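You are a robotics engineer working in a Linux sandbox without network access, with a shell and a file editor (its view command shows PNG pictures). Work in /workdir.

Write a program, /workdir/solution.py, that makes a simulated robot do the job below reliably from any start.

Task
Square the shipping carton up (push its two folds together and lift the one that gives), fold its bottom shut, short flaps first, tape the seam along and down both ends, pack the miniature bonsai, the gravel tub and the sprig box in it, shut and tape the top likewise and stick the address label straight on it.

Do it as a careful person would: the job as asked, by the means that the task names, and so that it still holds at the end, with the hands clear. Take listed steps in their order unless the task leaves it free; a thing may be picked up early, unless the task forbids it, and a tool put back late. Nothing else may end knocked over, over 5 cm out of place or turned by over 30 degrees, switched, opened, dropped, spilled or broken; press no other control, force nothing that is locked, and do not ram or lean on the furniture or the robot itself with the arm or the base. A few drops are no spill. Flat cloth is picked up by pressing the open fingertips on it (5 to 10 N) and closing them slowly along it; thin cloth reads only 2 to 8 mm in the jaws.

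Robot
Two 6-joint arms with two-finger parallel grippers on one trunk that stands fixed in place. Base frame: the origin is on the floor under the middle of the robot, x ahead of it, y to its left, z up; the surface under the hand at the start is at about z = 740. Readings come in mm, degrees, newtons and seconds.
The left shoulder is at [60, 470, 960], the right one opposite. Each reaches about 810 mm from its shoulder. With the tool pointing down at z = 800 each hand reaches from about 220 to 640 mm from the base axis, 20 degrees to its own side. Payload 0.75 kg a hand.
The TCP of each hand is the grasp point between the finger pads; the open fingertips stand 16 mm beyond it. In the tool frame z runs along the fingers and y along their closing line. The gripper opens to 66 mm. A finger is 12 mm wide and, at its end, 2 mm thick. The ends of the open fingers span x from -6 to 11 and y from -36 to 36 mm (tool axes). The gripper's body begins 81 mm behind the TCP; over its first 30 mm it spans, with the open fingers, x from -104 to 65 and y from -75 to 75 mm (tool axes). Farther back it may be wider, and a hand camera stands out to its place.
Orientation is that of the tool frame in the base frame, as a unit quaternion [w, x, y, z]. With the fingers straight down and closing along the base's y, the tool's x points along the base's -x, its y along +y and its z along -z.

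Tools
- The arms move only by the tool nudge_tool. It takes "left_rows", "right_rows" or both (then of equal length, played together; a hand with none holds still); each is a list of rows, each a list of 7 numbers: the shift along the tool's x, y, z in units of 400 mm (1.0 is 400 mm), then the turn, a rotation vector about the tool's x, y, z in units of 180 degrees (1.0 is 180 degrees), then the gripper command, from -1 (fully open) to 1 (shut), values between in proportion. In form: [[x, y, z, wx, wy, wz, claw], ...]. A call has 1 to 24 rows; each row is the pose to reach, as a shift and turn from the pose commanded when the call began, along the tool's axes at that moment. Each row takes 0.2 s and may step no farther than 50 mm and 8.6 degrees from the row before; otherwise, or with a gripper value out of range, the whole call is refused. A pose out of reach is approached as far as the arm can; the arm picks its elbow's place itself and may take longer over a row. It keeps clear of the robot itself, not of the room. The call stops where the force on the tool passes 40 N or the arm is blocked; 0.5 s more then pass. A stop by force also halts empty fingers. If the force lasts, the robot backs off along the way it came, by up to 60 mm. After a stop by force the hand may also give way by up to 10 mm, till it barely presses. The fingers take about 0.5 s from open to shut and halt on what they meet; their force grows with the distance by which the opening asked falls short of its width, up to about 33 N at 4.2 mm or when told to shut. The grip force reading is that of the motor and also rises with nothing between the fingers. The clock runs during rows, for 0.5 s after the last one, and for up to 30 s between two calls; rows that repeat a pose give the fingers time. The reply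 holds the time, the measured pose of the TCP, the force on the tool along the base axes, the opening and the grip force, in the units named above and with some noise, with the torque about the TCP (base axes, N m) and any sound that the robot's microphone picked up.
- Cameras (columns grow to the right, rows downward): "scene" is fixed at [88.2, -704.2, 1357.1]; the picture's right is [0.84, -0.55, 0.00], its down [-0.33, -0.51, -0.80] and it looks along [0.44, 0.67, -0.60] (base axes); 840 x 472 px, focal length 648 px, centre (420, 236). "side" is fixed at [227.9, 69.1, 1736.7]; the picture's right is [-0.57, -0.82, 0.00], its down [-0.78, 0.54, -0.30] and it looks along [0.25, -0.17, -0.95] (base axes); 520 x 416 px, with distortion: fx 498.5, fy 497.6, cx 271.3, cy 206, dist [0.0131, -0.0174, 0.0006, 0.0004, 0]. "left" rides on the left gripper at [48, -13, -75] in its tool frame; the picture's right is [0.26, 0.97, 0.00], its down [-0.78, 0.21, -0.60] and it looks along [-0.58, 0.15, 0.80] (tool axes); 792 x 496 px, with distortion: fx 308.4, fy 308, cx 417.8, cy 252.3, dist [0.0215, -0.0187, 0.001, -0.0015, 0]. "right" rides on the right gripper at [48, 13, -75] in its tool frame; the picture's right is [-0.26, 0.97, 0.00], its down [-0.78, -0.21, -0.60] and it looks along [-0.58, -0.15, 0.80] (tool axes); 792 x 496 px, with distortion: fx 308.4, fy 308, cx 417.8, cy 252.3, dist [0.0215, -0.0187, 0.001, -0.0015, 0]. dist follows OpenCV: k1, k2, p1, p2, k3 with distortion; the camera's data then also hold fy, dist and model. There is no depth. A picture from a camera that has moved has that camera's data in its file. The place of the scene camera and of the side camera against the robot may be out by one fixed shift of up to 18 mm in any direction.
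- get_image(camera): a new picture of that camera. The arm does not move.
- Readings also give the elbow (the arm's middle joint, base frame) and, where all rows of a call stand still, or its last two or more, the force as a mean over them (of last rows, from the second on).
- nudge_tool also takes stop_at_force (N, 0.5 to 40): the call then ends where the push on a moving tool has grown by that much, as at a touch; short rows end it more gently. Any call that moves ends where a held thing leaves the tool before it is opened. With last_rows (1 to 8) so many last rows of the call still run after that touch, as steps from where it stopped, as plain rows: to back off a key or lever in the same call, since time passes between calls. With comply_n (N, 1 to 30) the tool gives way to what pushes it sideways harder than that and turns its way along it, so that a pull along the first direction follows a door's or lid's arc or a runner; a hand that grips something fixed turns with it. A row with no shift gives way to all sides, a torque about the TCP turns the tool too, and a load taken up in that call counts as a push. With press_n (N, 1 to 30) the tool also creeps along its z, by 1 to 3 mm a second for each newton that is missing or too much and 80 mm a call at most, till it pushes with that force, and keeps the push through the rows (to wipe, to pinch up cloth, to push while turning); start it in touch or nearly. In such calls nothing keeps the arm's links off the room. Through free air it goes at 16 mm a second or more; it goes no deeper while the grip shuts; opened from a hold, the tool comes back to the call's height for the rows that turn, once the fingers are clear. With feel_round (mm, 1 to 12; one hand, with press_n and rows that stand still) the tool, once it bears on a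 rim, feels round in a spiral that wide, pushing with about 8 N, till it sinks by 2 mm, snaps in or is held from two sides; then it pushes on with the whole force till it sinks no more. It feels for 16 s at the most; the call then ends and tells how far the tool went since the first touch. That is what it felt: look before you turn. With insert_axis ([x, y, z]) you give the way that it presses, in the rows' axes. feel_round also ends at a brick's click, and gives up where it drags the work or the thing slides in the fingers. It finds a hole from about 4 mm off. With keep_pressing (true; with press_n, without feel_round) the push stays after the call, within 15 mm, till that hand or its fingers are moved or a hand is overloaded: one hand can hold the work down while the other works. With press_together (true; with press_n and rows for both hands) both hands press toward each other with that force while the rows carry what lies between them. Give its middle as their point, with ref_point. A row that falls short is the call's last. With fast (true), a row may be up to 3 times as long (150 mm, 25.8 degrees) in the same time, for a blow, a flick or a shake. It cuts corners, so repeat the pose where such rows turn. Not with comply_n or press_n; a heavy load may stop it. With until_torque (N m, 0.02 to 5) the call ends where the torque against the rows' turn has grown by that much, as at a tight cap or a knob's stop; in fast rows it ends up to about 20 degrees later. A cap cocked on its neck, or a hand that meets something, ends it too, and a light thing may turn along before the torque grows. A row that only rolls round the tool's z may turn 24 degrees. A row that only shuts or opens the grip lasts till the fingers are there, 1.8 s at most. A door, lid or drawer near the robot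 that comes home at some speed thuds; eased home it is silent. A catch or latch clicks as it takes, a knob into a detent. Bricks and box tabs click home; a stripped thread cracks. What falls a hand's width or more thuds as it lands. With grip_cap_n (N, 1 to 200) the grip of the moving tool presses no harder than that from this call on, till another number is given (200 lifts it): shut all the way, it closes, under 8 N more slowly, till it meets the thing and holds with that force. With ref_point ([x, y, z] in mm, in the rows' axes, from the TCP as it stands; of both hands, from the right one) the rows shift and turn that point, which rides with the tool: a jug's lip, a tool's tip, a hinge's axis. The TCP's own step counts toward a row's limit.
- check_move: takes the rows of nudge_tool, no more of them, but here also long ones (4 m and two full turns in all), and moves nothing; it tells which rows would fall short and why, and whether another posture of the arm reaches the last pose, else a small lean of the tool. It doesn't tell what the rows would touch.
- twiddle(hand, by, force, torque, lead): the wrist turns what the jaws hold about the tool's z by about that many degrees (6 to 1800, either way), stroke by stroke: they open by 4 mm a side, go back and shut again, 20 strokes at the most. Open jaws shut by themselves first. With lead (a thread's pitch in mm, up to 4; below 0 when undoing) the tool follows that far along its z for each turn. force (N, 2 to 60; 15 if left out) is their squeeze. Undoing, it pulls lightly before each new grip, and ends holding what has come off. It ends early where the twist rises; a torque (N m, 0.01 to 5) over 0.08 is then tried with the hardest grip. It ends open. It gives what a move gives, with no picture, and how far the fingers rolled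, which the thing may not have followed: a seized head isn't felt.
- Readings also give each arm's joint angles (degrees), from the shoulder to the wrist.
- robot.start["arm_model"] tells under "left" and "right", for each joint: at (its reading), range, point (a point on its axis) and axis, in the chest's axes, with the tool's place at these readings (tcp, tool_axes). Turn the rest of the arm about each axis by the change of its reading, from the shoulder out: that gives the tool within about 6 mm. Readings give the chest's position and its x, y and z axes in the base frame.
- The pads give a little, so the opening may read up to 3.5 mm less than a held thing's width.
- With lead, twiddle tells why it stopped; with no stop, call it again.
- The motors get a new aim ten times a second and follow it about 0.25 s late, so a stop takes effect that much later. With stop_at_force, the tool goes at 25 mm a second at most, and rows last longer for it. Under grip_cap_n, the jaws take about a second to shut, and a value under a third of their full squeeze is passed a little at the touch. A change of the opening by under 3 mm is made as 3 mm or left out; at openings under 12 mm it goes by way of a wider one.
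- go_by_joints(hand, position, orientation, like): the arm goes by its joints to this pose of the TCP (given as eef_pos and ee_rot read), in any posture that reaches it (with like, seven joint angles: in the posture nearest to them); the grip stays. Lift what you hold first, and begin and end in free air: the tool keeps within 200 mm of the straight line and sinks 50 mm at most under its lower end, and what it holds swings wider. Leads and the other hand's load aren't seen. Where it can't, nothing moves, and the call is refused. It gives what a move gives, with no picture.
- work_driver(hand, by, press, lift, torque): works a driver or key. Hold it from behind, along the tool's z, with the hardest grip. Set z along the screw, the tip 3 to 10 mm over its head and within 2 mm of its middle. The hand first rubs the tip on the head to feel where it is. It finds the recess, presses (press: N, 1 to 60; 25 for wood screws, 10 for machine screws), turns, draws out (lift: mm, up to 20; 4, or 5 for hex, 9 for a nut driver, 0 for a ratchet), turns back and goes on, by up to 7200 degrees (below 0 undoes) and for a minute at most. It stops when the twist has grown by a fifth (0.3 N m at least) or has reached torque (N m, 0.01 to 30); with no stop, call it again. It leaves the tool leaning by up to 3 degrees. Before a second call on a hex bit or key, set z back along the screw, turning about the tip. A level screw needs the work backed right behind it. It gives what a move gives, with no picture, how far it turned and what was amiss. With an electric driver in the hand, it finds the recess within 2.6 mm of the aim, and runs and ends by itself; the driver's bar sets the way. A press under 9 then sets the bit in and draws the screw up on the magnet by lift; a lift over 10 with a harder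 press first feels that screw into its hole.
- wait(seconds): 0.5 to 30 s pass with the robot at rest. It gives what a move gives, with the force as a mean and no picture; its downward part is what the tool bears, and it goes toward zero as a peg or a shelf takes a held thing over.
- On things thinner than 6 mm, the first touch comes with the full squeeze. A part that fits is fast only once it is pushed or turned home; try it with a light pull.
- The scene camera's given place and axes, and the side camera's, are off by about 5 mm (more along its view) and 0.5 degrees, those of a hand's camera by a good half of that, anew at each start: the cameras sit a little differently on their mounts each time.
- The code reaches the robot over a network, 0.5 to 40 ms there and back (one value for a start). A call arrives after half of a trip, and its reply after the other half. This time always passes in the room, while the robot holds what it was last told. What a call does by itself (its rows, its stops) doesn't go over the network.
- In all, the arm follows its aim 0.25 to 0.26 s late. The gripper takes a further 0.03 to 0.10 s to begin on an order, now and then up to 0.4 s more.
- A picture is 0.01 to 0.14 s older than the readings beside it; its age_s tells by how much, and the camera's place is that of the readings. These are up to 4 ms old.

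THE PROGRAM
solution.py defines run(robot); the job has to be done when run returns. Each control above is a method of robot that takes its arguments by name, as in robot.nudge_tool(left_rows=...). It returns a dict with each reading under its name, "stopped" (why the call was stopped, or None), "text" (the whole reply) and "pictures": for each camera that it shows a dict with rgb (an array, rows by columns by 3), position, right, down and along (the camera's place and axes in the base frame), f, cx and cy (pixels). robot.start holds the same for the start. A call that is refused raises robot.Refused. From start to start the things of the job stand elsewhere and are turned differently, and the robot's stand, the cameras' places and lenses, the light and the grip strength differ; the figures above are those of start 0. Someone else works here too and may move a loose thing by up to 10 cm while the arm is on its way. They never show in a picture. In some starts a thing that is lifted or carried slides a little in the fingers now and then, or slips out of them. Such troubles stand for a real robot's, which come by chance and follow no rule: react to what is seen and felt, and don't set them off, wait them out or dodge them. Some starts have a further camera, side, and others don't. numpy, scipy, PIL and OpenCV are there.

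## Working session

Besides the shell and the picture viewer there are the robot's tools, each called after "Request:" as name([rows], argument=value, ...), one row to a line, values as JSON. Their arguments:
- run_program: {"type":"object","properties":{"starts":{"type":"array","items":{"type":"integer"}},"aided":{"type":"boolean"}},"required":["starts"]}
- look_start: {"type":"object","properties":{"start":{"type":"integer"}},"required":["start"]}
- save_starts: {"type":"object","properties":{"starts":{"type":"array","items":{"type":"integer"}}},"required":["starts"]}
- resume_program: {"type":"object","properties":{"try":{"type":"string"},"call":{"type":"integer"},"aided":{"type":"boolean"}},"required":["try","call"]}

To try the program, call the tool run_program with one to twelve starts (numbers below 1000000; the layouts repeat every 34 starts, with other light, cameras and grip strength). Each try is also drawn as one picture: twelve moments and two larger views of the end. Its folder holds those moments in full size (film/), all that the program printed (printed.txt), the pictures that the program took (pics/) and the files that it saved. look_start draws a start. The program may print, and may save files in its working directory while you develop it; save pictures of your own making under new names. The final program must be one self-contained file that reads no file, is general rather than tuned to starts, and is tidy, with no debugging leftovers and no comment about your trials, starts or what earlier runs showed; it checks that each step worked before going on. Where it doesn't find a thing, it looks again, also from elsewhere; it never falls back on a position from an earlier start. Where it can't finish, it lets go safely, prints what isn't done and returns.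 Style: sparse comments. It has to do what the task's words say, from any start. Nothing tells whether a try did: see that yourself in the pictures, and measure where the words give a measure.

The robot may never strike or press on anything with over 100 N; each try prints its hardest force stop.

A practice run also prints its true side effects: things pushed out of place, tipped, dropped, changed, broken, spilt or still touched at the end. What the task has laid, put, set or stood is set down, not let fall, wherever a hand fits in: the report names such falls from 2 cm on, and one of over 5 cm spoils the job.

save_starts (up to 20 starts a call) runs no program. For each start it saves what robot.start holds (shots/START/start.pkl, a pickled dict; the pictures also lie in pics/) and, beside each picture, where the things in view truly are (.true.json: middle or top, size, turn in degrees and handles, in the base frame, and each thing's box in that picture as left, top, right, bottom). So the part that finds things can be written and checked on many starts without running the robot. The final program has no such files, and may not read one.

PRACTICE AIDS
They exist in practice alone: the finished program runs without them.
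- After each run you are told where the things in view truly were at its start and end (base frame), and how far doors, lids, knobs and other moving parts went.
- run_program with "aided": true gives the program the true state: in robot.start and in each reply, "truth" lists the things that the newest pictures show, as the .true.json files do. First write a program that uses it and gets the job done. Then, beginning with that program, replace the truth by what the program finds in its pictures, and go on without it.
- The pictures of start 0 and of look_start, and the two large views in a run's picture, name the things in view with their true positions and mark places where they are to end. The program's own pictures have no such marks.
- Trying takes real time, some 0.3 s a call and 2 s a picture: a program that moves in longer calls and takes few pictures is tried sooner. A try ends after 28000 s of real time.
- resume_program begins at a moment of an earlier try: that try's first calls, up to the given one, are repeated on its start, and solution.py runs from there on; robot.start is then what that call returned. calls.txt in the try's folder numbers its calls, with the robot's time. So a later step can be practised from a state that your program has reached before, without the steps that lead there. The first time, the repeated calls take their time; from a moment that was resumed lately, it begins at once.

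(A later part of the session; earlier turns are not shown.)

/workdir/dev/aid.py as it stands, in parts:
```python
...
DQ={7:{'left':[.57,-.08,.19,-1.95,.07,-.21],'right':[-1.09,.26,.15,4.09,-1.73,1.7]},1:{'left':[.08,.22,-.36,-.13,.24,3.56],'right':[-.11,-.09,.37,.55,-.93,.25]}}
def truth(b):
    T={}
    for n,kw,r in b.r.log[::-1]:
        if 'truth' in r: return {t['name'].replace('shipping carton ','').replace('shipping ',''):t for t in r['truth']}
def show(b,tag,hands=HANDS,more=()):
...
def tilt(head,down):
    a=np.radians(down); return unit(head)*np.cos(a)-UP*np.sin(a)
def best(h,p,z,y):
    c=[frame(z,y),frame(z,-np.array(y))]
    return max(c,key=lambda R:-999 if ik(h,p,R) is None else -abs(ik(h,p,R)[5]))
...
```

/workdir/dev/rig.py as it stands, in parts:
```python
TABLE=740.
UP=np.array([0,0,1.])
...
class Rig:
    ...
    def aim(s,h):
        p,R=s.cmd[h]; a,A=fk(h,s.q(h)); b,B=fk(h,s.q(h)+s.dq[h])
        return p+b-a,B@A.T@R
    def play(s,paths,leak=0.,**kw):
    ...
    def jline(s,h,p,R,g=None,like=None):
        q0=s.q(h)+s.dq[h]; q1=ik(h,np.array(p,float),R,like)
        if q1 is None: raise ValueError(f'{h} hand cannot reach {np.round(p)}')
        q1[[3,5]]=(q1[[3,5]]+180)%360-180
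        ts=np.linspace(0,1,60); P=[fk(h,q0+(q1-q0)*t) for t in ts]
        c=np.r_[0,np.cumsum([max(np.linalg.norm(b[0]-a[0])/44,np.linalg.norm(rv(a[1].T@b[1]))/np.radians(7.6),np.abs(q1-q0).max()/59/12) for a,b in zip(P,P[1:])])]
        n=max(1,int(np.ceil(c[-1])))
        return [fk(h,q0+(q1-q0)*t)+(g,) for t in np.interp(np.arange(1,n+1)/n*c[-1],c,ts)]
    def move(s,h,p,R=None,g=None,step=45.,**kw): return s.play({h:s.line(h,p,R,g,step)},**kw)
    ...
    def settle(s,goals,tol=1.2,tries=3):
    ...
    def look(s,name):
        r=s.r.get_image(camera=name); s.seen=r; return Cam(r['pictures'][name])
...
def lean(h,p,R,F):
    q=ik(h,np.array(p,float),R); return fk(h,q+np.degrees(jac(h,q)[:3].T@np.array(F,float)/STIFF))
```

```bash
cd /workdir && ./last | cut -c1-200;  ./mo right,scene 5 330 - 2:12
```

```text
/workdir/runs/024_start7
above #5 l:[446.  -6. 781.] e[0. 0. 0.] F[-1.  0. -1.] o40 r:[ 310. -204.  798.] e[0. 0. 0.] F[ 0. -2. -0.] o66 | kw178 lw2 C[450 -55 742] y-90 t0 
  ! right hand out of reach, approached as far as the arm can: row 3 (row 3: the arm would meet the robot's body; short by 7.0 mm and 0.0 degrees)
down #6 l:[448.  -7. 776.] e[0. 0. 0.] F[-1.  1.  1.] o40 r:[ 310. -206.  788.] e[0. 0. 0.] F[-0. -2.  3.] o66 | kw178 lw2 C[450 -55 742] y-90 t0 
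[450.   -7.  765.9] [ 309.6 -205.   778.1]
  ! right hand out of reach, approached as far as the arm can: row 2 (row 2: the arm would meet the robot's body; short by 6.0 mm and 0.0 degrees)
in #7 l:[448.  -7. 776.] e[ 0.  0. -0.] F[-0.  0.  2.] o40 r:[ 309. -206.  788.] e[0. 0. 0.] F[ 0. -2.  2.] o66 | kw178 lw2 C[450 -55 742] y-90 t0 
in #9 l:[448.  -6. 775.] e[ 0.  1. -1.] F[-3.  2.  1.] o40 r:[ 332. -204.  779.] e[-2.  1. -2.] F[-2. -2.  3.] o66 | kw178 lw2 C[450 -55 742] y-90 t0 
in #10 l:[448.  -6. 775.] e[ 0.  1. -2.] F[-2.  2.  2.] o40 r:[ 336. -205.  778.] e[-4.  0. -5.] F[-2. -0. -1.] o66 | kw178 lw2 C[451 -54 743] y-89 t1 
in #11 l:[448.  -6. 774.] e[ 0.  1. -2.] F[-3.  1.  1.] o40 r:[ 342. -205.  779.] e[-4. -0. -7.] F[-2. -1. -0.] o66 | kw178 lw2 C[453 -52 743] y-88 t1 
in #12 l:[448.  -6. 774.] e[ 0.  1. -2.] F[-2.  2.  1.] o40 r:[ 348. -208.  780.] e[-4. -2. -8.] F[-1. -1. -3.] o66 | kw178 lw2 C[456 -52 742] y-87 t0 
a20 #16 l:[448.  -6. 774.] e[ 0.  1. -2.] F[-2.  2.  2.] o40 r:[ 349. -205.  794.] e[-3. -0. -9.] F[-1. -0. -4.] o66 | kb-1 kw178 lw2 C[458 -51 747] y-87 t2 
back #18 l:[448.  -6. 774.] e[ 0.  1. -2.] F[-2.  1.  1.] o40 r:[ 348. -206.  787.] e[-1. -1. -1.] F[-1. -1.  1.] o66 | kb-1 kw178 lw2 C[458 -50 743] y-87 t1 
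a45 #23 l:[450.  -7. 776.] e[ 3.  1. -0.] F[0. 1. 4.] o40 r:[ 359. -206.  813.] e[ -5.  -1. -11.] F[-1. -0. -5.] o66 | kb-6 kw178 lw2 C[464 -49 751] y-85 t5 
back #25 l:[450.  -6. 775.] e[ 2.  2. -1.] F[-2.  2.  2.] o40 r:[ 348. -205.  788.] e[-0.  0.  0.] F[ 0. -1.  2.] o66 | kw178 lw2 C[464 -49 742] y-85 t0 
a90 #33 l:[449.  -6. 774.] e[ 2.  1. -2.] F[-0.  1.  0.] o40 r:[ 397. -206.  831.] e[-5. -1. -9.] F[-1. -2. -2.] o66 | kw178 lw2 C[464 -49 742] y-85 t0 
back #35 l:[449.  -6. 774.] e[ 2.  2. -2.] F[-1.  2.  2.] o40 r:[ 348. -203.  788.] e[-0.  2. -0.] F[-1. -1.  2.] o66 | kw178 lw2 C[464 -49 742] y-85 t0 
a120 #45 l:[448.  -6. 772.] e[ 1.  2. -4.] F[-1.  1. -0.] o40 r:[ 425. -203.  830.] e[-5.  2. -2.] F[-2. -3.  1.] o66 | kw178 lw2 C[464 -49 742] y-85 t0 
back #47 l:[448.  -6. 772.] e[ 0.  2. -4.] F[-1.  1.  1.] o40 r:[ 349. -205.  788.] e[ 1. -0.  0.] F[ 1. -1.  1.] o66 | kw178 lw2 C[464 -49 742] y-85 t0 
wait #49 l:[448.  -5. 772.] e[ 0.  2. -4.] F[-1.  1.  1.] o40 r:[ 349. -205.  788.] e[ 1. -0. -0.] F[ 1. -0.  2.] o66 | kw178 lw2 C[464 -49 742] y-85 t0 
/workdir/runs/024_start7 10 (412, 1650, 3)
```

View /workdir/tmp/m.png

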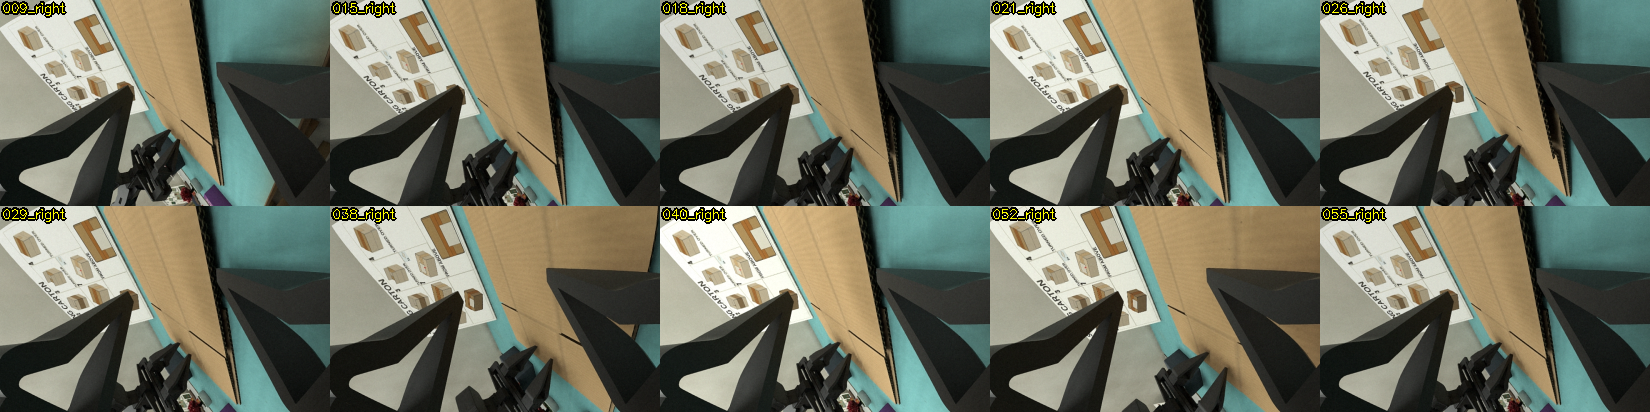

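```bash
cd /workdir; echo ------; cat dev/base.py; echo ------; cat dev/rig.py; echo -----; cat dev/aid.py
```

```text
------
import numpy as np, cv2, pickle
from scipy.spatial.transform import Rotation as Rot
SIDE={'left':-1,'right':1}
HANDS=('left','right')
TOOL=np.array([[0,0,1.],[0,1,0],[-1,0,0]])
QLO=np.array([-175,-104,2,-175,-105,-175.]); QHI=np.array([175,70,178,175,126,175.])
def rx(a): c,s=np.cos(a),np.sin(a); return np.array([[1,0,0],[0,c,-s],[0,s,c]])
def ry(a): c,s=np.cos(a),np.sin(a); return np.array([[c,0,s],[0,1,0],[-s,0,c]])
def rz(a): c,s=np.cos(a),np.sin(a); return np.array([[c,-s,0],[s,c,0],[0,0,1]])
def q2R(q): return Rot.from_quat([q[1],q[2],q[3],q[0]]).as_matrix()
def R2q(R): q=Rot.from_matrix(R).as_quat(); return [float(q[3]),float(q[0]),float(q[1]),float(q[2])]
def rv(R): return Rot.from_matrix(R).as_rotvec()
def ex(w): return Rot.from_rotvec(w).as_matrix()
def unit(v): v=np.array(v,float); return v/np.linalg.norm(v)
def frame(z,y):
    z=unit(z); y=np.array(y,float); y=unit(y-z*(y@z))
    return np.stack([np.cross(y,z),y,z],1)
def chain(h,q):
    s=SIDE[h]; q=np.radians(q)
    S=np.array([60,-470.*s,960]); R1=rz(s*q[0]); R2=R1@ry(q[1]); E=S+R2@[60,0,300]
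    R3=R2@ry(q[2]-np.pi/2); W=E+R3@[300,0,0]; R4=R3@rx(s*q[3]); R5=R4@ry(q[4]); R6=R5@rx(s*q[5])
    T=W+R6@[199.6,0,0]
    return T,R6@TOOL,np.array([S,S,E,W,W,W]),np.array([s*R1[:,2],R2[:,1],R3[:,1],s*R4[:,0],R5[:,1],s*R6[:,0]])
def fk(h,q): return chain(h,q)[:2]
def ik(h,p,R,near=None):
    s=SIDE[h]; R6=R@TOOL.T; W=p-R6[:,0]*199.6-[60,-470.*s,960]
    a=np.arctan2(W[1],W[0]); r=np.hypot(W[0],W[1]); d=np.hypot(r,W[2]); U=np.hypot(60,300)
    if d>U+300-1 or d<60: return None
    up=np.arctan2(r,W[2])-np.arccos((U*U+d*d-9e4)/(2*U*d)); q2=up-np.arctan2(60,300)
    pitch=np.arctan2(-(W[2]-U*np.cos(up)),r-U*np.sin(up))
    M=(rz(a)@ry(pitch)).T@R6; best=None
    for sg in(1,-1):
        q5=sg*np.arccos(np.clip(M[0,0],-1,1)); q4=np.arctan2(sg*M[1,0],-sg*M[2,0]); q6=np.arctan2(sg*M[0,1],sg*M[0,2])
        q=np.degrees([s*a,q2,pitch-q2+np.pi/2,s*q4,q5,s*q6])
        if near is None: return q
        q[[3,5]]+=360*np.round((np.asarray(near)[[3,5]]-q[[3,5]])/360)
        if best is None or np.abs(q-near).sum()<np.abs(best-near).sum(): best=q
    return best
def margin(q): return -99 if q is None else min((q-QLO).min(),(QHI-q).min())
def q6(r,h): q=r[h+'_joint angles']; return np.array(q[:2]+q[3:],float)
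def jac(h,q):
    T,R,P,A=chain(h,q); return np.vstack([np.cross(A,T-P).T/1000,A.T])
class Log:
    def __init__(s,robot): s.r=robot; s.start=robot.start; s.Refused=robot.Refused; s.log=[('start',{},robot.start)]
    def __getattr__(s,n):
        def f(**kw):
            r=getattr(s.r,n)(**kw); s.log.append((n,kw,r)); return r
        return f
    def note(s,**kw): s.log.append(('note',kw,{}))
    def save(s):
        out=[]
        for n,kw,r in s.log:
            r=dict(r); r['pictures']={c:dict(p,rgb=cv2.imencode('.jpg',p['rgb'],[1,96])[1]) for c,p in r.get('pictures',{}).items()}; out.append((n,kw,r))
        pickle.dump(out,open('log.pkl','wb'))
def load(d):
    L=pickle.load(open(d+'/log.pkl','rb'))
    for n,kw,r in L:
        for p in r['pictures'].values(): p['rgb']=cv2.imdecode(p['rgb'],1)
    return L
class Cam:
    def __init__(s,pic):
        s.rgb=pic['rgb']; s.p=np.array(pic['position'],float)
        U,_,V=np.linalg.svd(np.array([pic['right'],pic['down'],pic['along']],float).T); s.R=U@V
        s.f=np.array([pic['f'],pic.get('fy',pic['f'])]); s.c=np.array([pic['cx'],pic['cy']])-0.5
        s.k=np.array(pic.get('dist',[0]*5),float); s.h,s.w=s.rgb.shape[:2]
    def warp(s,x,y):
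        r2=np.minimum(x*x+y*y,3.2); k=s.k; a=1+r2*(k[0]+r2*(k[1]+r2*k[4]))
        return x*a+2*k[2]*x*y+k[3]*(r2+2*x*x),y*a+k[2]*(r2+2*y*y)+2*k[3]*x*y
    def px(s,P):
        X=(np.asarray(P,float)-s.p)@s.R; z=np.maximum(X[...,2],1.)
        x,y=s.warp(np.clip(X[...,0]/z,-4,4),np.clip(X[...,1]/z,-4,4))
        return np.stack([x,y],-1)*s.f+s.c
    def ray(s,uv):
        d=(np.asarray(uv,float)-s.c)/s.f; x,y=d[...,0].copy(),d[...,1].copy()
        for _ in range(12):
            a,b=s.warp(x,y); x+=d[...,0]-a; y+=d[...,1]-b
        return np.stack([x,y,np.ones_like(x)],-1)@s.R.T
    def at(s,uv,z):
        d=s.ray(uv); return s.p+d*((z-s.p[2])/d[...,2])[...,None]
def truecam(pic,rd,h,dq,mount=(0,0,0,0,0,0)):
    c=Cam(pic); q=q6(rd,h); a,A=fk(h,q); b,B=fk(h,q+dq); m=np.array(mount,float)
    b=b+B@m[:3]; B=B@ex(np.radians(m[3:]))
    c.p=b+B@A.T@(c.p-a); c.R=B@A.T@c.R; return c
def rect(cam,o,u,v,ur,vr,s=2.):
    U,V=np.meshgrid(np.arange(ur[0],ur[1],1/s),np.arange(vr[1],vr[0],-1/s))
    uv=cam.px(np.array(o)+U[...,None]*u+V[...,None]*v).astype(np.float32)
    return cv2.remap(cam.rgb,uv[...,0],uv[...,1],cv2.INTER_CUBIC)
def grid(im,ur,vr,s,d=20):
    im=np.ascontiguousarray(im[...,::-1]); o=im.copy()
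    for x in range(int(np.ceil(ur[0]/d))*d,int(ur[1]),d):
        cv2.line(o,(int((x-ur[0])*s),0),(int((x-ur[0])*s),9999),(255,255,255)); 
    for y in range(int(np.ceil(vr[0]/d))*d,int(vr[1]),d):
        cv2.line(o,(0,int((vr[1]-y)*s)),(9999,int((vr[1]-y)*s)),(255,255,255))
    im=cv2.addWeighted(im,.7,o,.3,0)
    for x in range(int(np.ceil(ur[0]/d))*d,int(ur[1]),d): cv2.putText(im,str(x),(int((x-ur[0])*s)+1,10),0,.35,(0,255,255))
    for y in range(int(np.ceil(vr[0]/d))*d,int(vr[1]),d): cv2.putText(im,str(y),(0,int((vr[1]-y)*s)-2),0,.35,(0,255,255))
    return im
------
TABLE=740.
UP=np.array([0,0,1.])
def grip_value(mm): return float(np.clip(1-mm/33.,-1,1))
class Rig:
    def __init__(s,robot):
        s.r=robot; s.last=robot.start
        s.dq={h:np.zeros(6) for h in HANDS}
        s.mount={h:(np.array([48.3,12.9*SIDE[h],-75.]),None) for h in HANDS}
        s.cmd={h:s.read(h) for h in HANDS}
        s.gap={h:(66. if s.last[h+'_opening']>60 else s.last[h+'_opening']) if s.last[h+'_grasp_force']<8 else 0. for h in HANDS}
    def read(s,h): return np.array(s.last[h+'_eef_pos'],float),q2R(s.last[h+'_ee_rot'])
    def q(s,h): return q6(s.last,h)
    def force(s,h): return np.array(s.last[h+'_force'],float)
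    def shift(s,h,p,R,near,sign):
        q=ik(h,p,R,near)
        if q is None: raise ValueError(f'{h} hand cannot reach {np.round(p)}')
        return fk(h,q+sign*s.dq[h])+(q,)
    def pose(s,h):
        p,R=s.read(h); a,A=fk(h,s.q(h)); b,B=fk(h,s.q(h)+s.dq[h])
        return p+b-a,B@A.T@R
    def aim(s,h):
        p,R=s.cmd[h]; a,A=fk(h,s.q(h)); b,B=fk(h,s.q(h)+s.dq[h])
        return p+b-a,B@A.T@R
    def play(s,paths,leak=0.,**kw):
        n=max(len(v) for v in paths.values()); i=0
        nom={}
        for h,v in paths.items():
            q=s.q(h); nom[h]=[]
            for k in range(n):
                p,R,g=v[min(k,len(v)-1)]
                p,R,q=s.shift(h,p,R,q,-1); nom[h].append((p,R,g))
                if margin(q)<0 or abs(q[4])<10: raise ValueError(f'{h} joint limit {q.round()}')
        rows={h:[] for h in paths}; prev={h:s.cmd[h] for h in paths}
        for k in range(n):
            m=max(max(np.linalg.norm(nom[h][k][0]-prev[h][0])/49,np.linalg.norm(rv(prev[h][1].T@nom[h][k][1]))/np.radians(8.4)) for h in paths)
            m=max(1,int(np.ceil(m)))
            for h in paths:
                p,R,g=nom[h][k]; p0,R0=prev[h]; w=rv(R0.T@R)
                rows[h]+=[(p0+(p-p0)*j/m,R0@ex(w*j/m),g) for j in range(1,m+1)]; prev[h]=(p,R)
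        n=len(next(iter(rows.values()))); per=int(np.ceil(n/np.ceil(n/24)))
        for i in range(0,n,per):
            args={}
            for h in paths:
                p0,R0=s.cmd[h]; args[h+'_rows']=[]
                for p,R,g in rows[h][i:i+per]:
                    if g is not None: s.gap[h]=g
                    args[h+'_rows'].append([float(v) for v in(*(R0.T@(p-p0)/400),*(rv(R0.T@R)/np.pi),grip_value(s.gap[h]))])
                s.cmd[h]=(p,R)
            s.last=s.r.nudge_tool(**args,**kw)
            why=s.last['stopped'] or next((l for l in s.last['text'].split('\n') if 'out of reach' in l),None)
            if why:
                print('  !',why)
                for h in paths: s.cmd[h]=s.read(h)
                return why
        for h in paths:
            if leak: s.resync(h,leak)
    def resync(s,h,k=1.):
        p,R=s.cmd[h]; a,A=s.read(h); s.cmd[h]=(p+k*(a-p),R@ex(k*rv(R.T@A)))
    def line(s,h,p,R=None,g=None,step=45.,start=None,n=None):
        p0,R0=start or s.aim(h); R=R0 if R is None else R; p=np.array(p,float); w=rv(R0.T@R)
        n=n or int(max(1,np.ceil(np.linalg.norm(p-p0)/step),np.ceil(np.degrees(np.linalg.norm(w))/8)))
        return [(p0+(p-p0)*k/n,R0@ex(w*k/n),g) for k in range(1,n+1)]
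    def jline(s,h,p,R,g=None,like=None):
        q0=s.q(h)+s.dq[h]; q1=ik(h,np.array(p,float),R,like)
        if q1 is None: raise ValueError(f'{h} hand cannot reach {np.round(p)}')
        q1[[3,5]]=(q1[[3,5]]+180)%360-180
        ts=np.linspace(0,1,60); P=[fk(h,q0+(q1-q0)*t) for t in ts]
        c=np.r_[0,np.cumsum([max(np.linalg.norm(b[0]-a[0])/44,np.linalg.norm(rv(a[1].T@b[1]))/np.radians(7.6),np.abs(q1-q0).max()/59/12) for a,b in zip(P,P[1:])])]
        n=max(1,int(np.ceil(c[-1])))
        return [fk(h,q0+(q1-q0)*t)+(g,) for t in np.interp(np.arange(1,n+1)/n*c[-1],c,ts)]
    def move(s,h,p,R=None,g=None,step=45.,**kw): return s.play({h:s.line(h,p,R,g,step)},**kw)
    def jmove(s,h,p,R,g=None,like=None): return s.play({h:s.jline(h,p,R,g,like)},leak=.5)
    def settle(s,goals,tol=1.2,tries=3):
        for _ in range(tries):
            paths={}
            for h,(p,R) in goals.items():
                a,A=s.pose(h); e=np.array(p)-a; w=rv(R@A.T); c,C=s.aim(h)
                if np.linalg.norm(e)>tol or np.linalg.norm(w)>.02: paths[h]=[(c+e,ex(w)@C,None)]
            if not paths: break
            s.play(paths)
        for h in goals: s.resync(h)
    def grip(s,h,g,n=3,**kw): return s.play({h:[s.aim(h)+(g,)]*n},**kw)
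    def wait(s,t): s.last=s.r.wait(seconds=t)
    def look(s,name):
        r=s.r.get_image(camera=name); s.seen=r; return Cam(r['pictures'][name])
STIFF=np.array([72,160,136,100,60,20.])
def lean(h,p,R,F):
    q=ik(h,np.array(p,float),R); return fk(h,q+np.degrees(jac(h,q)[:3].T@np.array(F,float)/STIFF))
-----
np.set_printoptions(suppress=True,linewidth=170,precision=1)
DQ={7:{'left':[.57,-.08,.19,-1.95,.07,-.21],'right':[-1.09,.26,.15,4.09,-1.73,1.7]},1:{'left':[.08,.22,-.36,-.13,.24,3.56],'right':[-.11,-.09,.37,.55,-.93,.25]}}
def truth(b):
    T={}
    for n,kw,r in b.r.log[::-1]:
        if 'truth' in r: return {t['name'].replace('shipping carton ','').replace('shipping ',''):t for t in r['truth']}
def show(b,tag,hands=HANDS,more=()):
    T=truth(b); o=f'{tag} #{len([l for l in b.r.log if l[0] not in("note","start")])}'
    for h in hands: o+=f' {h[0]}:{b.pose(h)[0].round()} e{(b.pose(h)[0]-b.aim(h)[0]).round()} F{b.force(h).round()} o{b.last[h+"_opening"]:.0f}'
    ang=' '.join(''.join(w[0] if w!='back' else 'k' for w in n.split()[:2])+'%d'%T[n]['now'] for n in sorted(T) if 'now' in T[n] and (abs(T[n]['now'])>=1))
    c=T.get('carton'); o+=' | '+ang+(f" C{np.array(c['centre']).astype(int)} y{c['yaw']:.0f} t{c['tilt']}" if c else '')
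    for m in more:
        if m in T: o+=f" {m}{np.array(T[m]['centre']).astype(int)} y{T[m].get('yaw')} t{T[m].get('tilt')}"
    x={k:str(v)[:70] for k,v in b.last.items() if k=="stopped" and v or 'sound' in k or 'hear' in k}
    print(o,x or '')
def run(robot):
    import sys,traceback
    old=sys.stdout; sys.stdout=open('out.txt','w')
    robot=Log(robot); b=Rig(robot)
    try: main(b)
    except Exception: print(traceback.format_exc(limit=-3))
    finally: robot.save(); sys.stdout.close(); sys.stdout=old
def tilt(head,down):
    a=np.radians(down); return unit(head)*np.cos(a)-UP*np.sin(a)
def best(h,p,z,y):
    c=[frame(z,y),frame(z,-np.array(y))]
    return max(c,key=lambda R:-999 if ik(h,p,R) is None else -abs(ik(h,p,R)[5]))
def camlook(h,eye,target,roll=0.,axis=(-.3,0,.95)):
    ax=unit([axis[0],axis[1]-.1*SIDE[h],axis[2]]); d=unit(np.array(target,float)-eye); bestv=None
    A=frame(ax,[0,1,0])
    for a in range(0,360,15):
        R=frame(d,np.cross(d,[.3,.2,1]))@rz(np.radians(a))@A.T; p=eye-R@[48,13*SIDE[h],-75]; q=ik(h,p,R)
        if q is None or q[4]<15 or abs(q[3])>150: continue
        sc=-abs(q[5]-roll)-max(0,40-q[2])*5
        if bestv is None or sc>bestv[0]: bestv=(sc,p,R)
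    return bestv[1:]
```

```bash
cd /workdir; cat dev/x_sq.py; echo ----; cat mk last mo; ls; ls runs; cat shots/7/pics/*scene.true.json | head -c 5000
```

```text
def main(b):
    b.dq={h:np.array(v) for h,v in DQ[7].items()}
    c=np.array([450,-55,TABLE]); d=np.array([0,-1.,0]); v=np.array([1.,0,0])
    zl=tilt(d,60); RL=best('left',c+UP*20,zl,v)
    zr=tilt(v,33); RR=best('right',c+d*150-v*150+UP*50,zr,np.cross(d,zr))
    tipR=zr*16-np.sign(RR[2,1])*RR[:,1]*35; tipL=zl*16
    pl=c-d*40-tipL+UP*12; pr=c+d*150-v*146-tipR
    b.play({'left':b.jline('left',pl+UP*100,RL,40),'right':b.jline('right',pr+UP*100,RR,66)},leak=.5)
    b.play({'left':b.line('left',pl+UP*20),'right':b.line('right',pr+UP*20)})
    b.settle({'left':(pl+UP*20,RL),'right':(pr+UP*20,RR)}); show(b,'above')
    b.play({'left':b.line('left',*lean('left',pl,RL,-UP*6),step=8),'right':b.line('right',*lean('right',pr,RR,-UP*4),step=8)}); show(b,'down'); print(pl,pr)
    b.move('right',pr+v*21-UP*2,RR,step=4); show(b,'in'); b.look('right')

    for dv,dz in((25,2),(30,5),(36,7),(42,10)):
        b.move('right',pr+v*dv+UP*dz,RR,step=4); show(b,'in')
    b.look('right')
    def at(a):
        a=np.radians(a); return c+d*150-v*(53+54*np.cos(a))+UP*(7+54*np.sin(a))-tipR
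    for top in(20,45,90,120):
        for a in [a for a in(10,20,30,45,60,75,90,105,120) if a<=top]:
            b.move('right',at(a),step=5)
        b.look('right'); show(b,f'a{a}')
        b.play({'right':[(at(a),RR,None) for a in np.linspace(top,3,10)]}); b.look('right'); show(b,'back')
    b.wait(5); b.look('scene'); show(b,'wait')
----
#!/bin/bash
cd /workdir; cat dev/base.py dev/rig.py dev/aid.py "$@" > solution.py; python3 -m py_compile solution.py
#!/bin/bash
d=$(ls -d /workdir/runs/* | tail -${1:-1} | head -1); echo $d; grep -v '^ *$' $d/out.txt | cut -c1-${2:-220}
#!/usr/bin/env python3
# mo PATTERN[,PATTERN] [cols] [tilewidth] [crop x0,y0,x1,y1 | -] [slice a:b:c] [run offset or name]
import sys,glob,cv2,numpy as np,os
a=sys.argv[1:]+[None]*6
runs=sorted(glob.glob('/workdir/runs/*'))
d=runs[-1] if not a[5] else (runs[-int(a[5])] if a[5].isdigit() else '/workdir/runs/'+a[5])
fs=sorted(set(f for p in a[0].split(',') for f in (glob.glob(f'{d}/film/*.png') if p=='film' else glob.glob(f'{d}/{p[1:]}*.*g') if p[0]=='@' else glob.glob(f'{d}/pics/*{p}*.png'))))
if a[4] and a[4]!='-': fs=fs[slice(*[int(x) if x else None for x in a[4].split(':')])]
cols=int(a[1] or 4); W=int(a[2] or 400); o=[]
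for f in fs:
    im=cv2.imread(f)
    if a[3] and a[3]!='-': x0,y0,x1,y1=map(int,a[3].split(',')); im=im[y0:y1,x0:x1]
    im=cv2.resize(im,(W,int(W*im.shape[0]/im.shape[1])),interpolation=cv2.INTER_AREA if W<im.shape[1] else cv2.INTER_CUBIC)
    cv2.putText(im,os.path.basename(f)[:-4],(2,12),0,.42,(0,0,0),3); cv2.putText(im,os.path.basename(f)[:-4],(2,12),0,.42,(0,255,255),1); o.append(im)
H=max(i.shape[0] for i in o); o=[np.pad(i,((0,H-i.shape[0]),(0,0),(0,0))) for i in o]
while len(o)%cols and len(o)>cols: o.append(o[0]*0)
im=np.vstack([np.hstack(o[i:i+cols]) for i in range(0,len(o),cols)]); cv2.imwrite('/workdir/tmp/m.png',im); print(d,len(fs),im.shape)
__pycache__
dev
last
mk
mo
pics
runs
shots
solution.py
start0
tmp
003_start0
004_start1
004_start7
005_start7
006_start7
007_start7
008_start7
009_start7
010_start7
011_start7
012_start7
013_start7
014_start7
015_start7
016_start7
017_start7
018_start7
019_start7
020_start7
021_start7
022_start7
023_start7
024_start7
{"time_s": 0.0, "things": [{"name": "shipping carton", "centre": [450.0, -55.0, 742.0], "size": [220.0, 111.0, 4.0], "yaw": -90.0, "tilt": 0, "foot_top_z": [740.0, 743.0], "box": [345, 236, 435, 289]}, {"name": "miniature bonsai", "centre": [456.0, 315.0, 783.0], "size": [54.0, 54.0, 86.0], "yaw": -162.0, "tilt": 0, "foot_top_z": [740.0, 826.0], "box": [240, 342, 279, 384]}, {"name": "shipping carton inside", "top": [400.0, -55.0, 818.0], "size": [208.0, 138.0], "yaw": -90.0}, {"name": "gravel tub", "centre": [312.0, 283.0, 771.0], "size": [52.0, 52.0, 62.0], "yaw": 174.0, "tilt": 0, "foot_top_z": [740.0, 802.0], "box": [315, 382, 350, 423]}, {"name": "sprig box", "centre": [315.0, 152.0, 757.0], "size": [90.0, 50.0, 35.0], "yaw": -12.0, "tilt": 0, "foot_top_z": [740.0, 775.0], "box": [358, 317, 410, 377]},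 {"name": "address label", "centre": [555.0, 220.0, 815.0], "size": [76.0, 114.0, 0.0], "yaw": -90.0, "tilt": 0, "foot_top_z": [814.0, 816.0], "box": [221, 264, 295, 316]}, {"name": "shipping carton front bottom flap", "centre": [356.0, -55.0, 742.0], "handles": [[326.0, -19.0, 742.0]], "moves": "turns", "axis": [0.0, 1.0, 0.0], "pivot": [394.0, -55.0, 742.0], "now": 0.0, "shut_open": [90.0, 0.0], "box": [388, 236, 482, 310]}, {"name": "shipping carton left bottom flap", "centre": [360.0, -20.0, 748.0], "handles": [[330.0, -44.0, 749.0]], "moves": "turns", "axis": [0.0, -1.0, 0.03], "pivot": [398.0, -20.0, 748.0], "now": 0.0, "shut_open": [90.0, 0.0], "box": [386, 236, 461, 308]}, {"name": "shipping carton back bottom flap", "centre": [356.0, -205.0, 751.0], "handles": [[326.0, -241.0, 751.0]], "moves": "turns", "axis": [0.0, -1.0, 0.0], "pivot": [394.0, -205.0, 751.0], "now": 0.0, "shut_open": [90.0, 0.0], "box": [435, 173, 522, 255]}, {"name": "shipping carton left wall", "centre": [450.0, -20.0, 748.0], "moves": "turns", "axis": [-1.0, 0.0, 0.0], "pivot": [450.0, -95.0, 749.0], "now": 2.0, "shut_open": [90.0, 0.0], "box": [346, 209, 433, 287]}, {"name": "shipping carton back wall", "centre": [450.0, -205.0, 751.0], "moves": "turns", "axis": [-1.0, 0.0, 0.0], "pivot": [450.0, -315.0, 749.0], "now": 178.0, "shut_open": [90.0, 0.0], "box": [393, 152, 495, 236]}, {"name": "label feeder", "centre": [581.0, 220.0, 777.0], "size": [120.0, 118.0, 75.0], "yaw": -90.0, "tilt": 0, "foot_top_z": [740.0, 815.0], "box": [220, 244, 298, 330]}, {"name": "shipping carton left top flap", "centre": [540.0, -20.0, 748.0], "handles": [[570.0, -20.0, 748.0]], "moves": "turns", "axis": [0.0, 1.0, -0.03], "pivot": [502.0, -20.0, 748.0], "now": 0.0, "shut_open": [90.0, 0.0], "box": [321, 192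, 393, 256]}, {"name": "shipping carton front top flap", "centre": [544.0, -55.0, 742.0], "handles": [[574.0, -55.0, 742.0]], "moves": "turns", "axis": [0.0, -1.0, 0.0], "pivot": [506.0, -55.0, 742.0], "now": 0.0, "shut_open": [90.0, 0.0], "box": [320, 191, 393, 256]}, {"name": "shipping carton back top flap", "centre": [544.0, -205.0, 751.0], "handles": [[574.0, -205.0, 751.0]], "moves": "turns", "axis": [0.0, 1.0, 0.0], "pivot": [506.0, -205.0, 751.0], "now": 0.0, "shut_open": [90.0, 0.0], "box": [368, 134, 447, 207]}, {"name": "red tape gun", "centre": [464.0, -456.0, 769.0], "size": [307.0, 125.0, 58.0], "yaw": 10.0, "tilt": 0, "foot_top_z": [740.0, 798.0], "handles": [[375.0, -489.0, 769.0]], "box": [461, 85, 571, 142]}]}
```

View /workdir/start0/pics/000_scene.png

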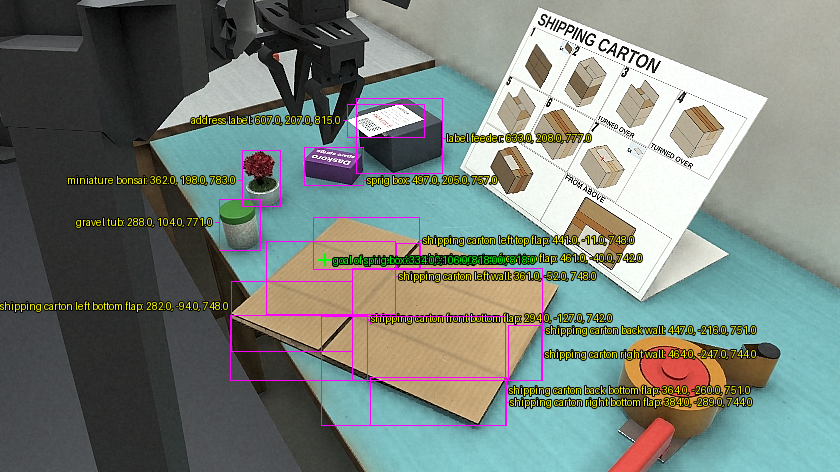

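```bash
cd /workdir; ls shots/7/pics; ls runs/024_start7 runs/024_start7/pics; cat runs/024_start7/out.txt | cut -c1-200; cat runs/024_start7/calls.txt | head -20 | cut -c1-200
```

```text
000_left.json
000_left.png
000_left.true.json
000_right.json
000_right.png
000_right.true.json
000_scene.json
000_scene.png
000_scene.true.json
000_side.json
000_side.png
000_side.true.json
runs/024_start7:
calls.txt
film
film.png
log.pkl
out.txt
pics
printed.txt
solution.py

runs/024_start7/pics:
000_left.json
000_left.png
000_right.json
000_right.png
000_scene.json
000_scene.png
000_side.json
000_side.png
009_right.json
009_right.png
015_right.json
015_right.png
018_right.json
018_right.png
021_right.json
021_right.png
026_right.json
026_right.png
029_right.json
029_right.png
038_right.json
038_right.png
040_right.json
040_right.png
052_right.json
052_right.png
055_right.json
055_right.png
058_scene.json
058_scene.png
above #5 l:[446.  -6. 781.] e[0. 0. 0.] F[-1.  0. -1.] o40 r:[ 310. -204.  798.] e[0. 0. 0.] F[ 0. -2. -0.] o66 | kw178 lw2 C[450 -55 742] y-90 t0 
  ! right hand out of reach, approached as far as the arm can: row 3 (row 3: the arm would meet the robot's body; short by 7.0 mm and 0.0 degrees)
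down #6 l:[448.  -7. 776.] e[0. 0. 0.] F[-1.  1.  1.] o40 r:[ 310. -206.  788.] e[0. 0. 0.] F[-0. -2.  3.] o66 | kw178 lw2 C[450 -55 742] y-90 t0 
[450.   -7.  765.9] [ 309.6 -205.   778.1]
  ! right hand out of reach, approached as far as the arm can: row 2 (row 2: the arm would meet the robot's body; short by 6.0 mm and 0.0 degrees)
in #7 l:[448.  -7. 776.] e[ 0.  0. -0.] F[-0.  0.  2.] o40 r:[ 309. -206.  788.] e[0. 0. 0.] F[ 0. -2.  2.] o66 | kw178 lw2 C[450 -55 742] y-90 t0 
in #9 l:[448.  -6. 775.] e[ 0.  1. -1.] F[-3.  2.  1.] o40 r:[ 332. -204.  779.] e[-2.  1. -2.] F[-2. -2.  3.] o66 | kw178 lw2 C[450 -55 742] y-90 t0 
in #10 l:[448.  -6. 775.] e[ 0.  1. -2.] F[-2.  2.  2.] o40 r:[ 336. -205.  778.] e[-4.  0. -5.] F[-2. -0. -1.] o66 | kw178 lw2 C[451 -54 743] y-89 t1 
in #11 l:[448.  -6. 774.] e[ 0.  1. -2.] F[-3.  1.  1.] o40 r:[ 342. -205.  779.] e[-4. -0. -7.] F[-2. -1. -0.] o66 | kw178 lw2 C[453 -52 743] y-88 t1 
in #12 l:[448.  -6. 774.] e[ 0.  1. -2.] F[-2.  2.  1.] o40 r:[ 348. -208.  780.] e[-4. -2. -8.] F[-1. -1. -3.] o66 | kw178 lw2 C[456 -52 742] y-87 t0 
a20 #16 l:[448.  -6. 774.] e[ 0.  1. -2.] F[-2.  2.  2.] o40 r:[ 349. -205.  794.] e[-3. -0. -9.] F[-1. -0. -4.] o66 | kb-1 kw178 lw2 C[458 -51 747] y-87 t2 
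back #18 l:[448.  -6. 774.] e[ 0.  1. -2.] F[-2.  1.  1.] o40 r:[ 348. -206.  787.] e[-1. -1. -1.] F[-1. -1.  1.] o66 | kb-1 kw178 lw2 C[458 -50 743] y-87 t1 
a45 #23 l:[450.  -7. 776.] e[ 3.  1. -0.] F[0. 1. 4.] o40 r:[ 359. -206.  813.] e[ -5.  -1. -11.] F[-1. -0. -5.] o66 | kb-6 kw178 lw2 C[464 -49 751] y-85 t5 
back #25 l:[450.  -6. 775.] e[ 2.  2. -1.] F[-2.  2.  2.] o40 r:[ 348. -205.  788.] e[-0.  0.  0.] F[ 0. -1.  2.] o66 | kw178 lw2 C[464 -49 742] y-85 t0 
a90 #33 l:[449.  -6. 774.] e[ 2.  1. -2.] F[-0.  1.  0.] o40 r:[ 397. -206.  831.] e[-5. -1. -9.] F[-1. -2. -2.] o66 | kw178 lw2 C[464 -49 742] y-85 t0 
back #35 l:[449.  -6. 774.] e[ 2.  2. -2.] F[-1.  2.  2.] o40 r:[ 348. -203.  788.] e[-0.  2. -0.] F[-1. -1.  2.] o66 | kw178 lw2 C[464 -49 742] y-85 t0 
a120 #45 l:[448.  -6. 772.] e[ 1.  2. -4.] F[-1.  1. -0.] o40 r:[ 425. -203.  830.] e[-5.  2. -2.] F[-2. -3.  1.] o66 | kw178 lw2 C[464 -49 742] y-85 t0 
back #47 l:[448.  -6. 772.] e[ 0.  2. -4.] F[-1.  1.  1.] o40 r:[ 349. -205.  788.] e[ 1. -0.  0.] F[ 1. -1.  1.] o66 | kw178 lw2 C[464 -49 742] y-85 t0 
wait #49 l:[448.  -5. 772.] e[ 0.  2. -4.] F[-1.  1.  1.] o40 r:[ 349. -205.  788.] e[ 1. -0. -0.] F[ 1. -0.  2.] o66 | kw178 lw2 C[464 -49 742] y-85 t0 
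1 3.6 s nudge_tool
2 4.6 s nudge_tool
3 5.4 s nudge_tool
4 6.3 s nudge_tool
5 7.1 s nudge_tool
6 8.2 s nudge_tool
7 9.1 s nudge_tool
8 9.1 s get_image
9 11.1 s nudge_tool
10 12.0 s nudge_tool
11 12.9 s nudge_tool
12 13.8 s nudge_tool
13 13.8 s get_image
14 14.8 s nudge_tool
15 15.7 s nudge_tool
16 15.7 s get_image
17 18.2 s nudge_tool
18 18.2 s get_image
19 19.2 s nudge_tool
20 20.1 s nudge_tool
```

```bash
cd /workdir
cat > dev/x_sq.py <<'E'
def ang(b):
    T=truth(b); return ' '.join(''.join(w[0] if w!='back' else 'k' for w in n.split()[:2])+'%.1f'%T[n]['now'] for n in sorted(T) if 'now' in T[n] and abs(T[n]['now'])>=.1)
def main(b):
    b.dq={h:np.array(v) for h,v in DQ[7].items()}
    c=np.array([450,-55,TABLE]); d=np.array([0,-1.,0]); v=np.array([1.,0,0])
    zl=tilt(d,70); RL=best('left',c+UP*20,zl,v); tipL=zl*16
    pl=c+d*20+v*10-tipL+UP*12
    zr=tilt(v,33); RR=best('right',c+d*126-v*125+UP*50,zr,np.cross(d,zr))
    tipR=zr*16-np.sign(RR[2,1])*RR[:,1]*35
    pr=c+d*126-v*120-tipR
    b.play({'left':b.jline('left',pl+UP*100,RL,60),'right':b.jline('right',pr+UP*100,RR,66)},leak=.5)
    b.move('left',pl+UP*15); b.settle({'left':(pl+UP*15,RL)})
    b.move('left',*lean('left',pl,RL,-UP*7),step=8); show(b,'press')
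    b.move('left',*lean('left',pl+v*32,RL,-UP*7+v*3),step=8); b.look('right'); show(b,'drag')
    T=truth(b); c=np.array(T['carton']['centre']); c[2]=TABLE; print(c,T['carton']['yaw'])
    pr=c+d*126-v*142-tipR
    b.move('right',pr+UP*20); b.settle({'right':(pr+UP*20,RR)})
    b.move('right',*lean('right',pr,RR,-UP*2),step=8); show(b,'down'); print(pr)
    b.move('right',pr+v*17-UP*1,RR,step=4); show(b,'touch'); b.look('right')
    for dv,dz in((19,6),(22,12),(34,12),(48,9),(62,5)):
        b.move('right',pr+v*dv+UP*dz,RR,step=4); b.look('right'); show(b,'in'); print(ang(b))
    p,R=b.aim('left'); b.move('left',p+UP*70); b.look('right'); show(b,'free'); print(ang(b)); b.look('scene')
    b.move('right',pr+v*76+UP*2,RR,step=4); b.look('right'); show(b,'in'); print(ang(b))
E
./mk dev/x_sq.py
```

```text
(no output)
```

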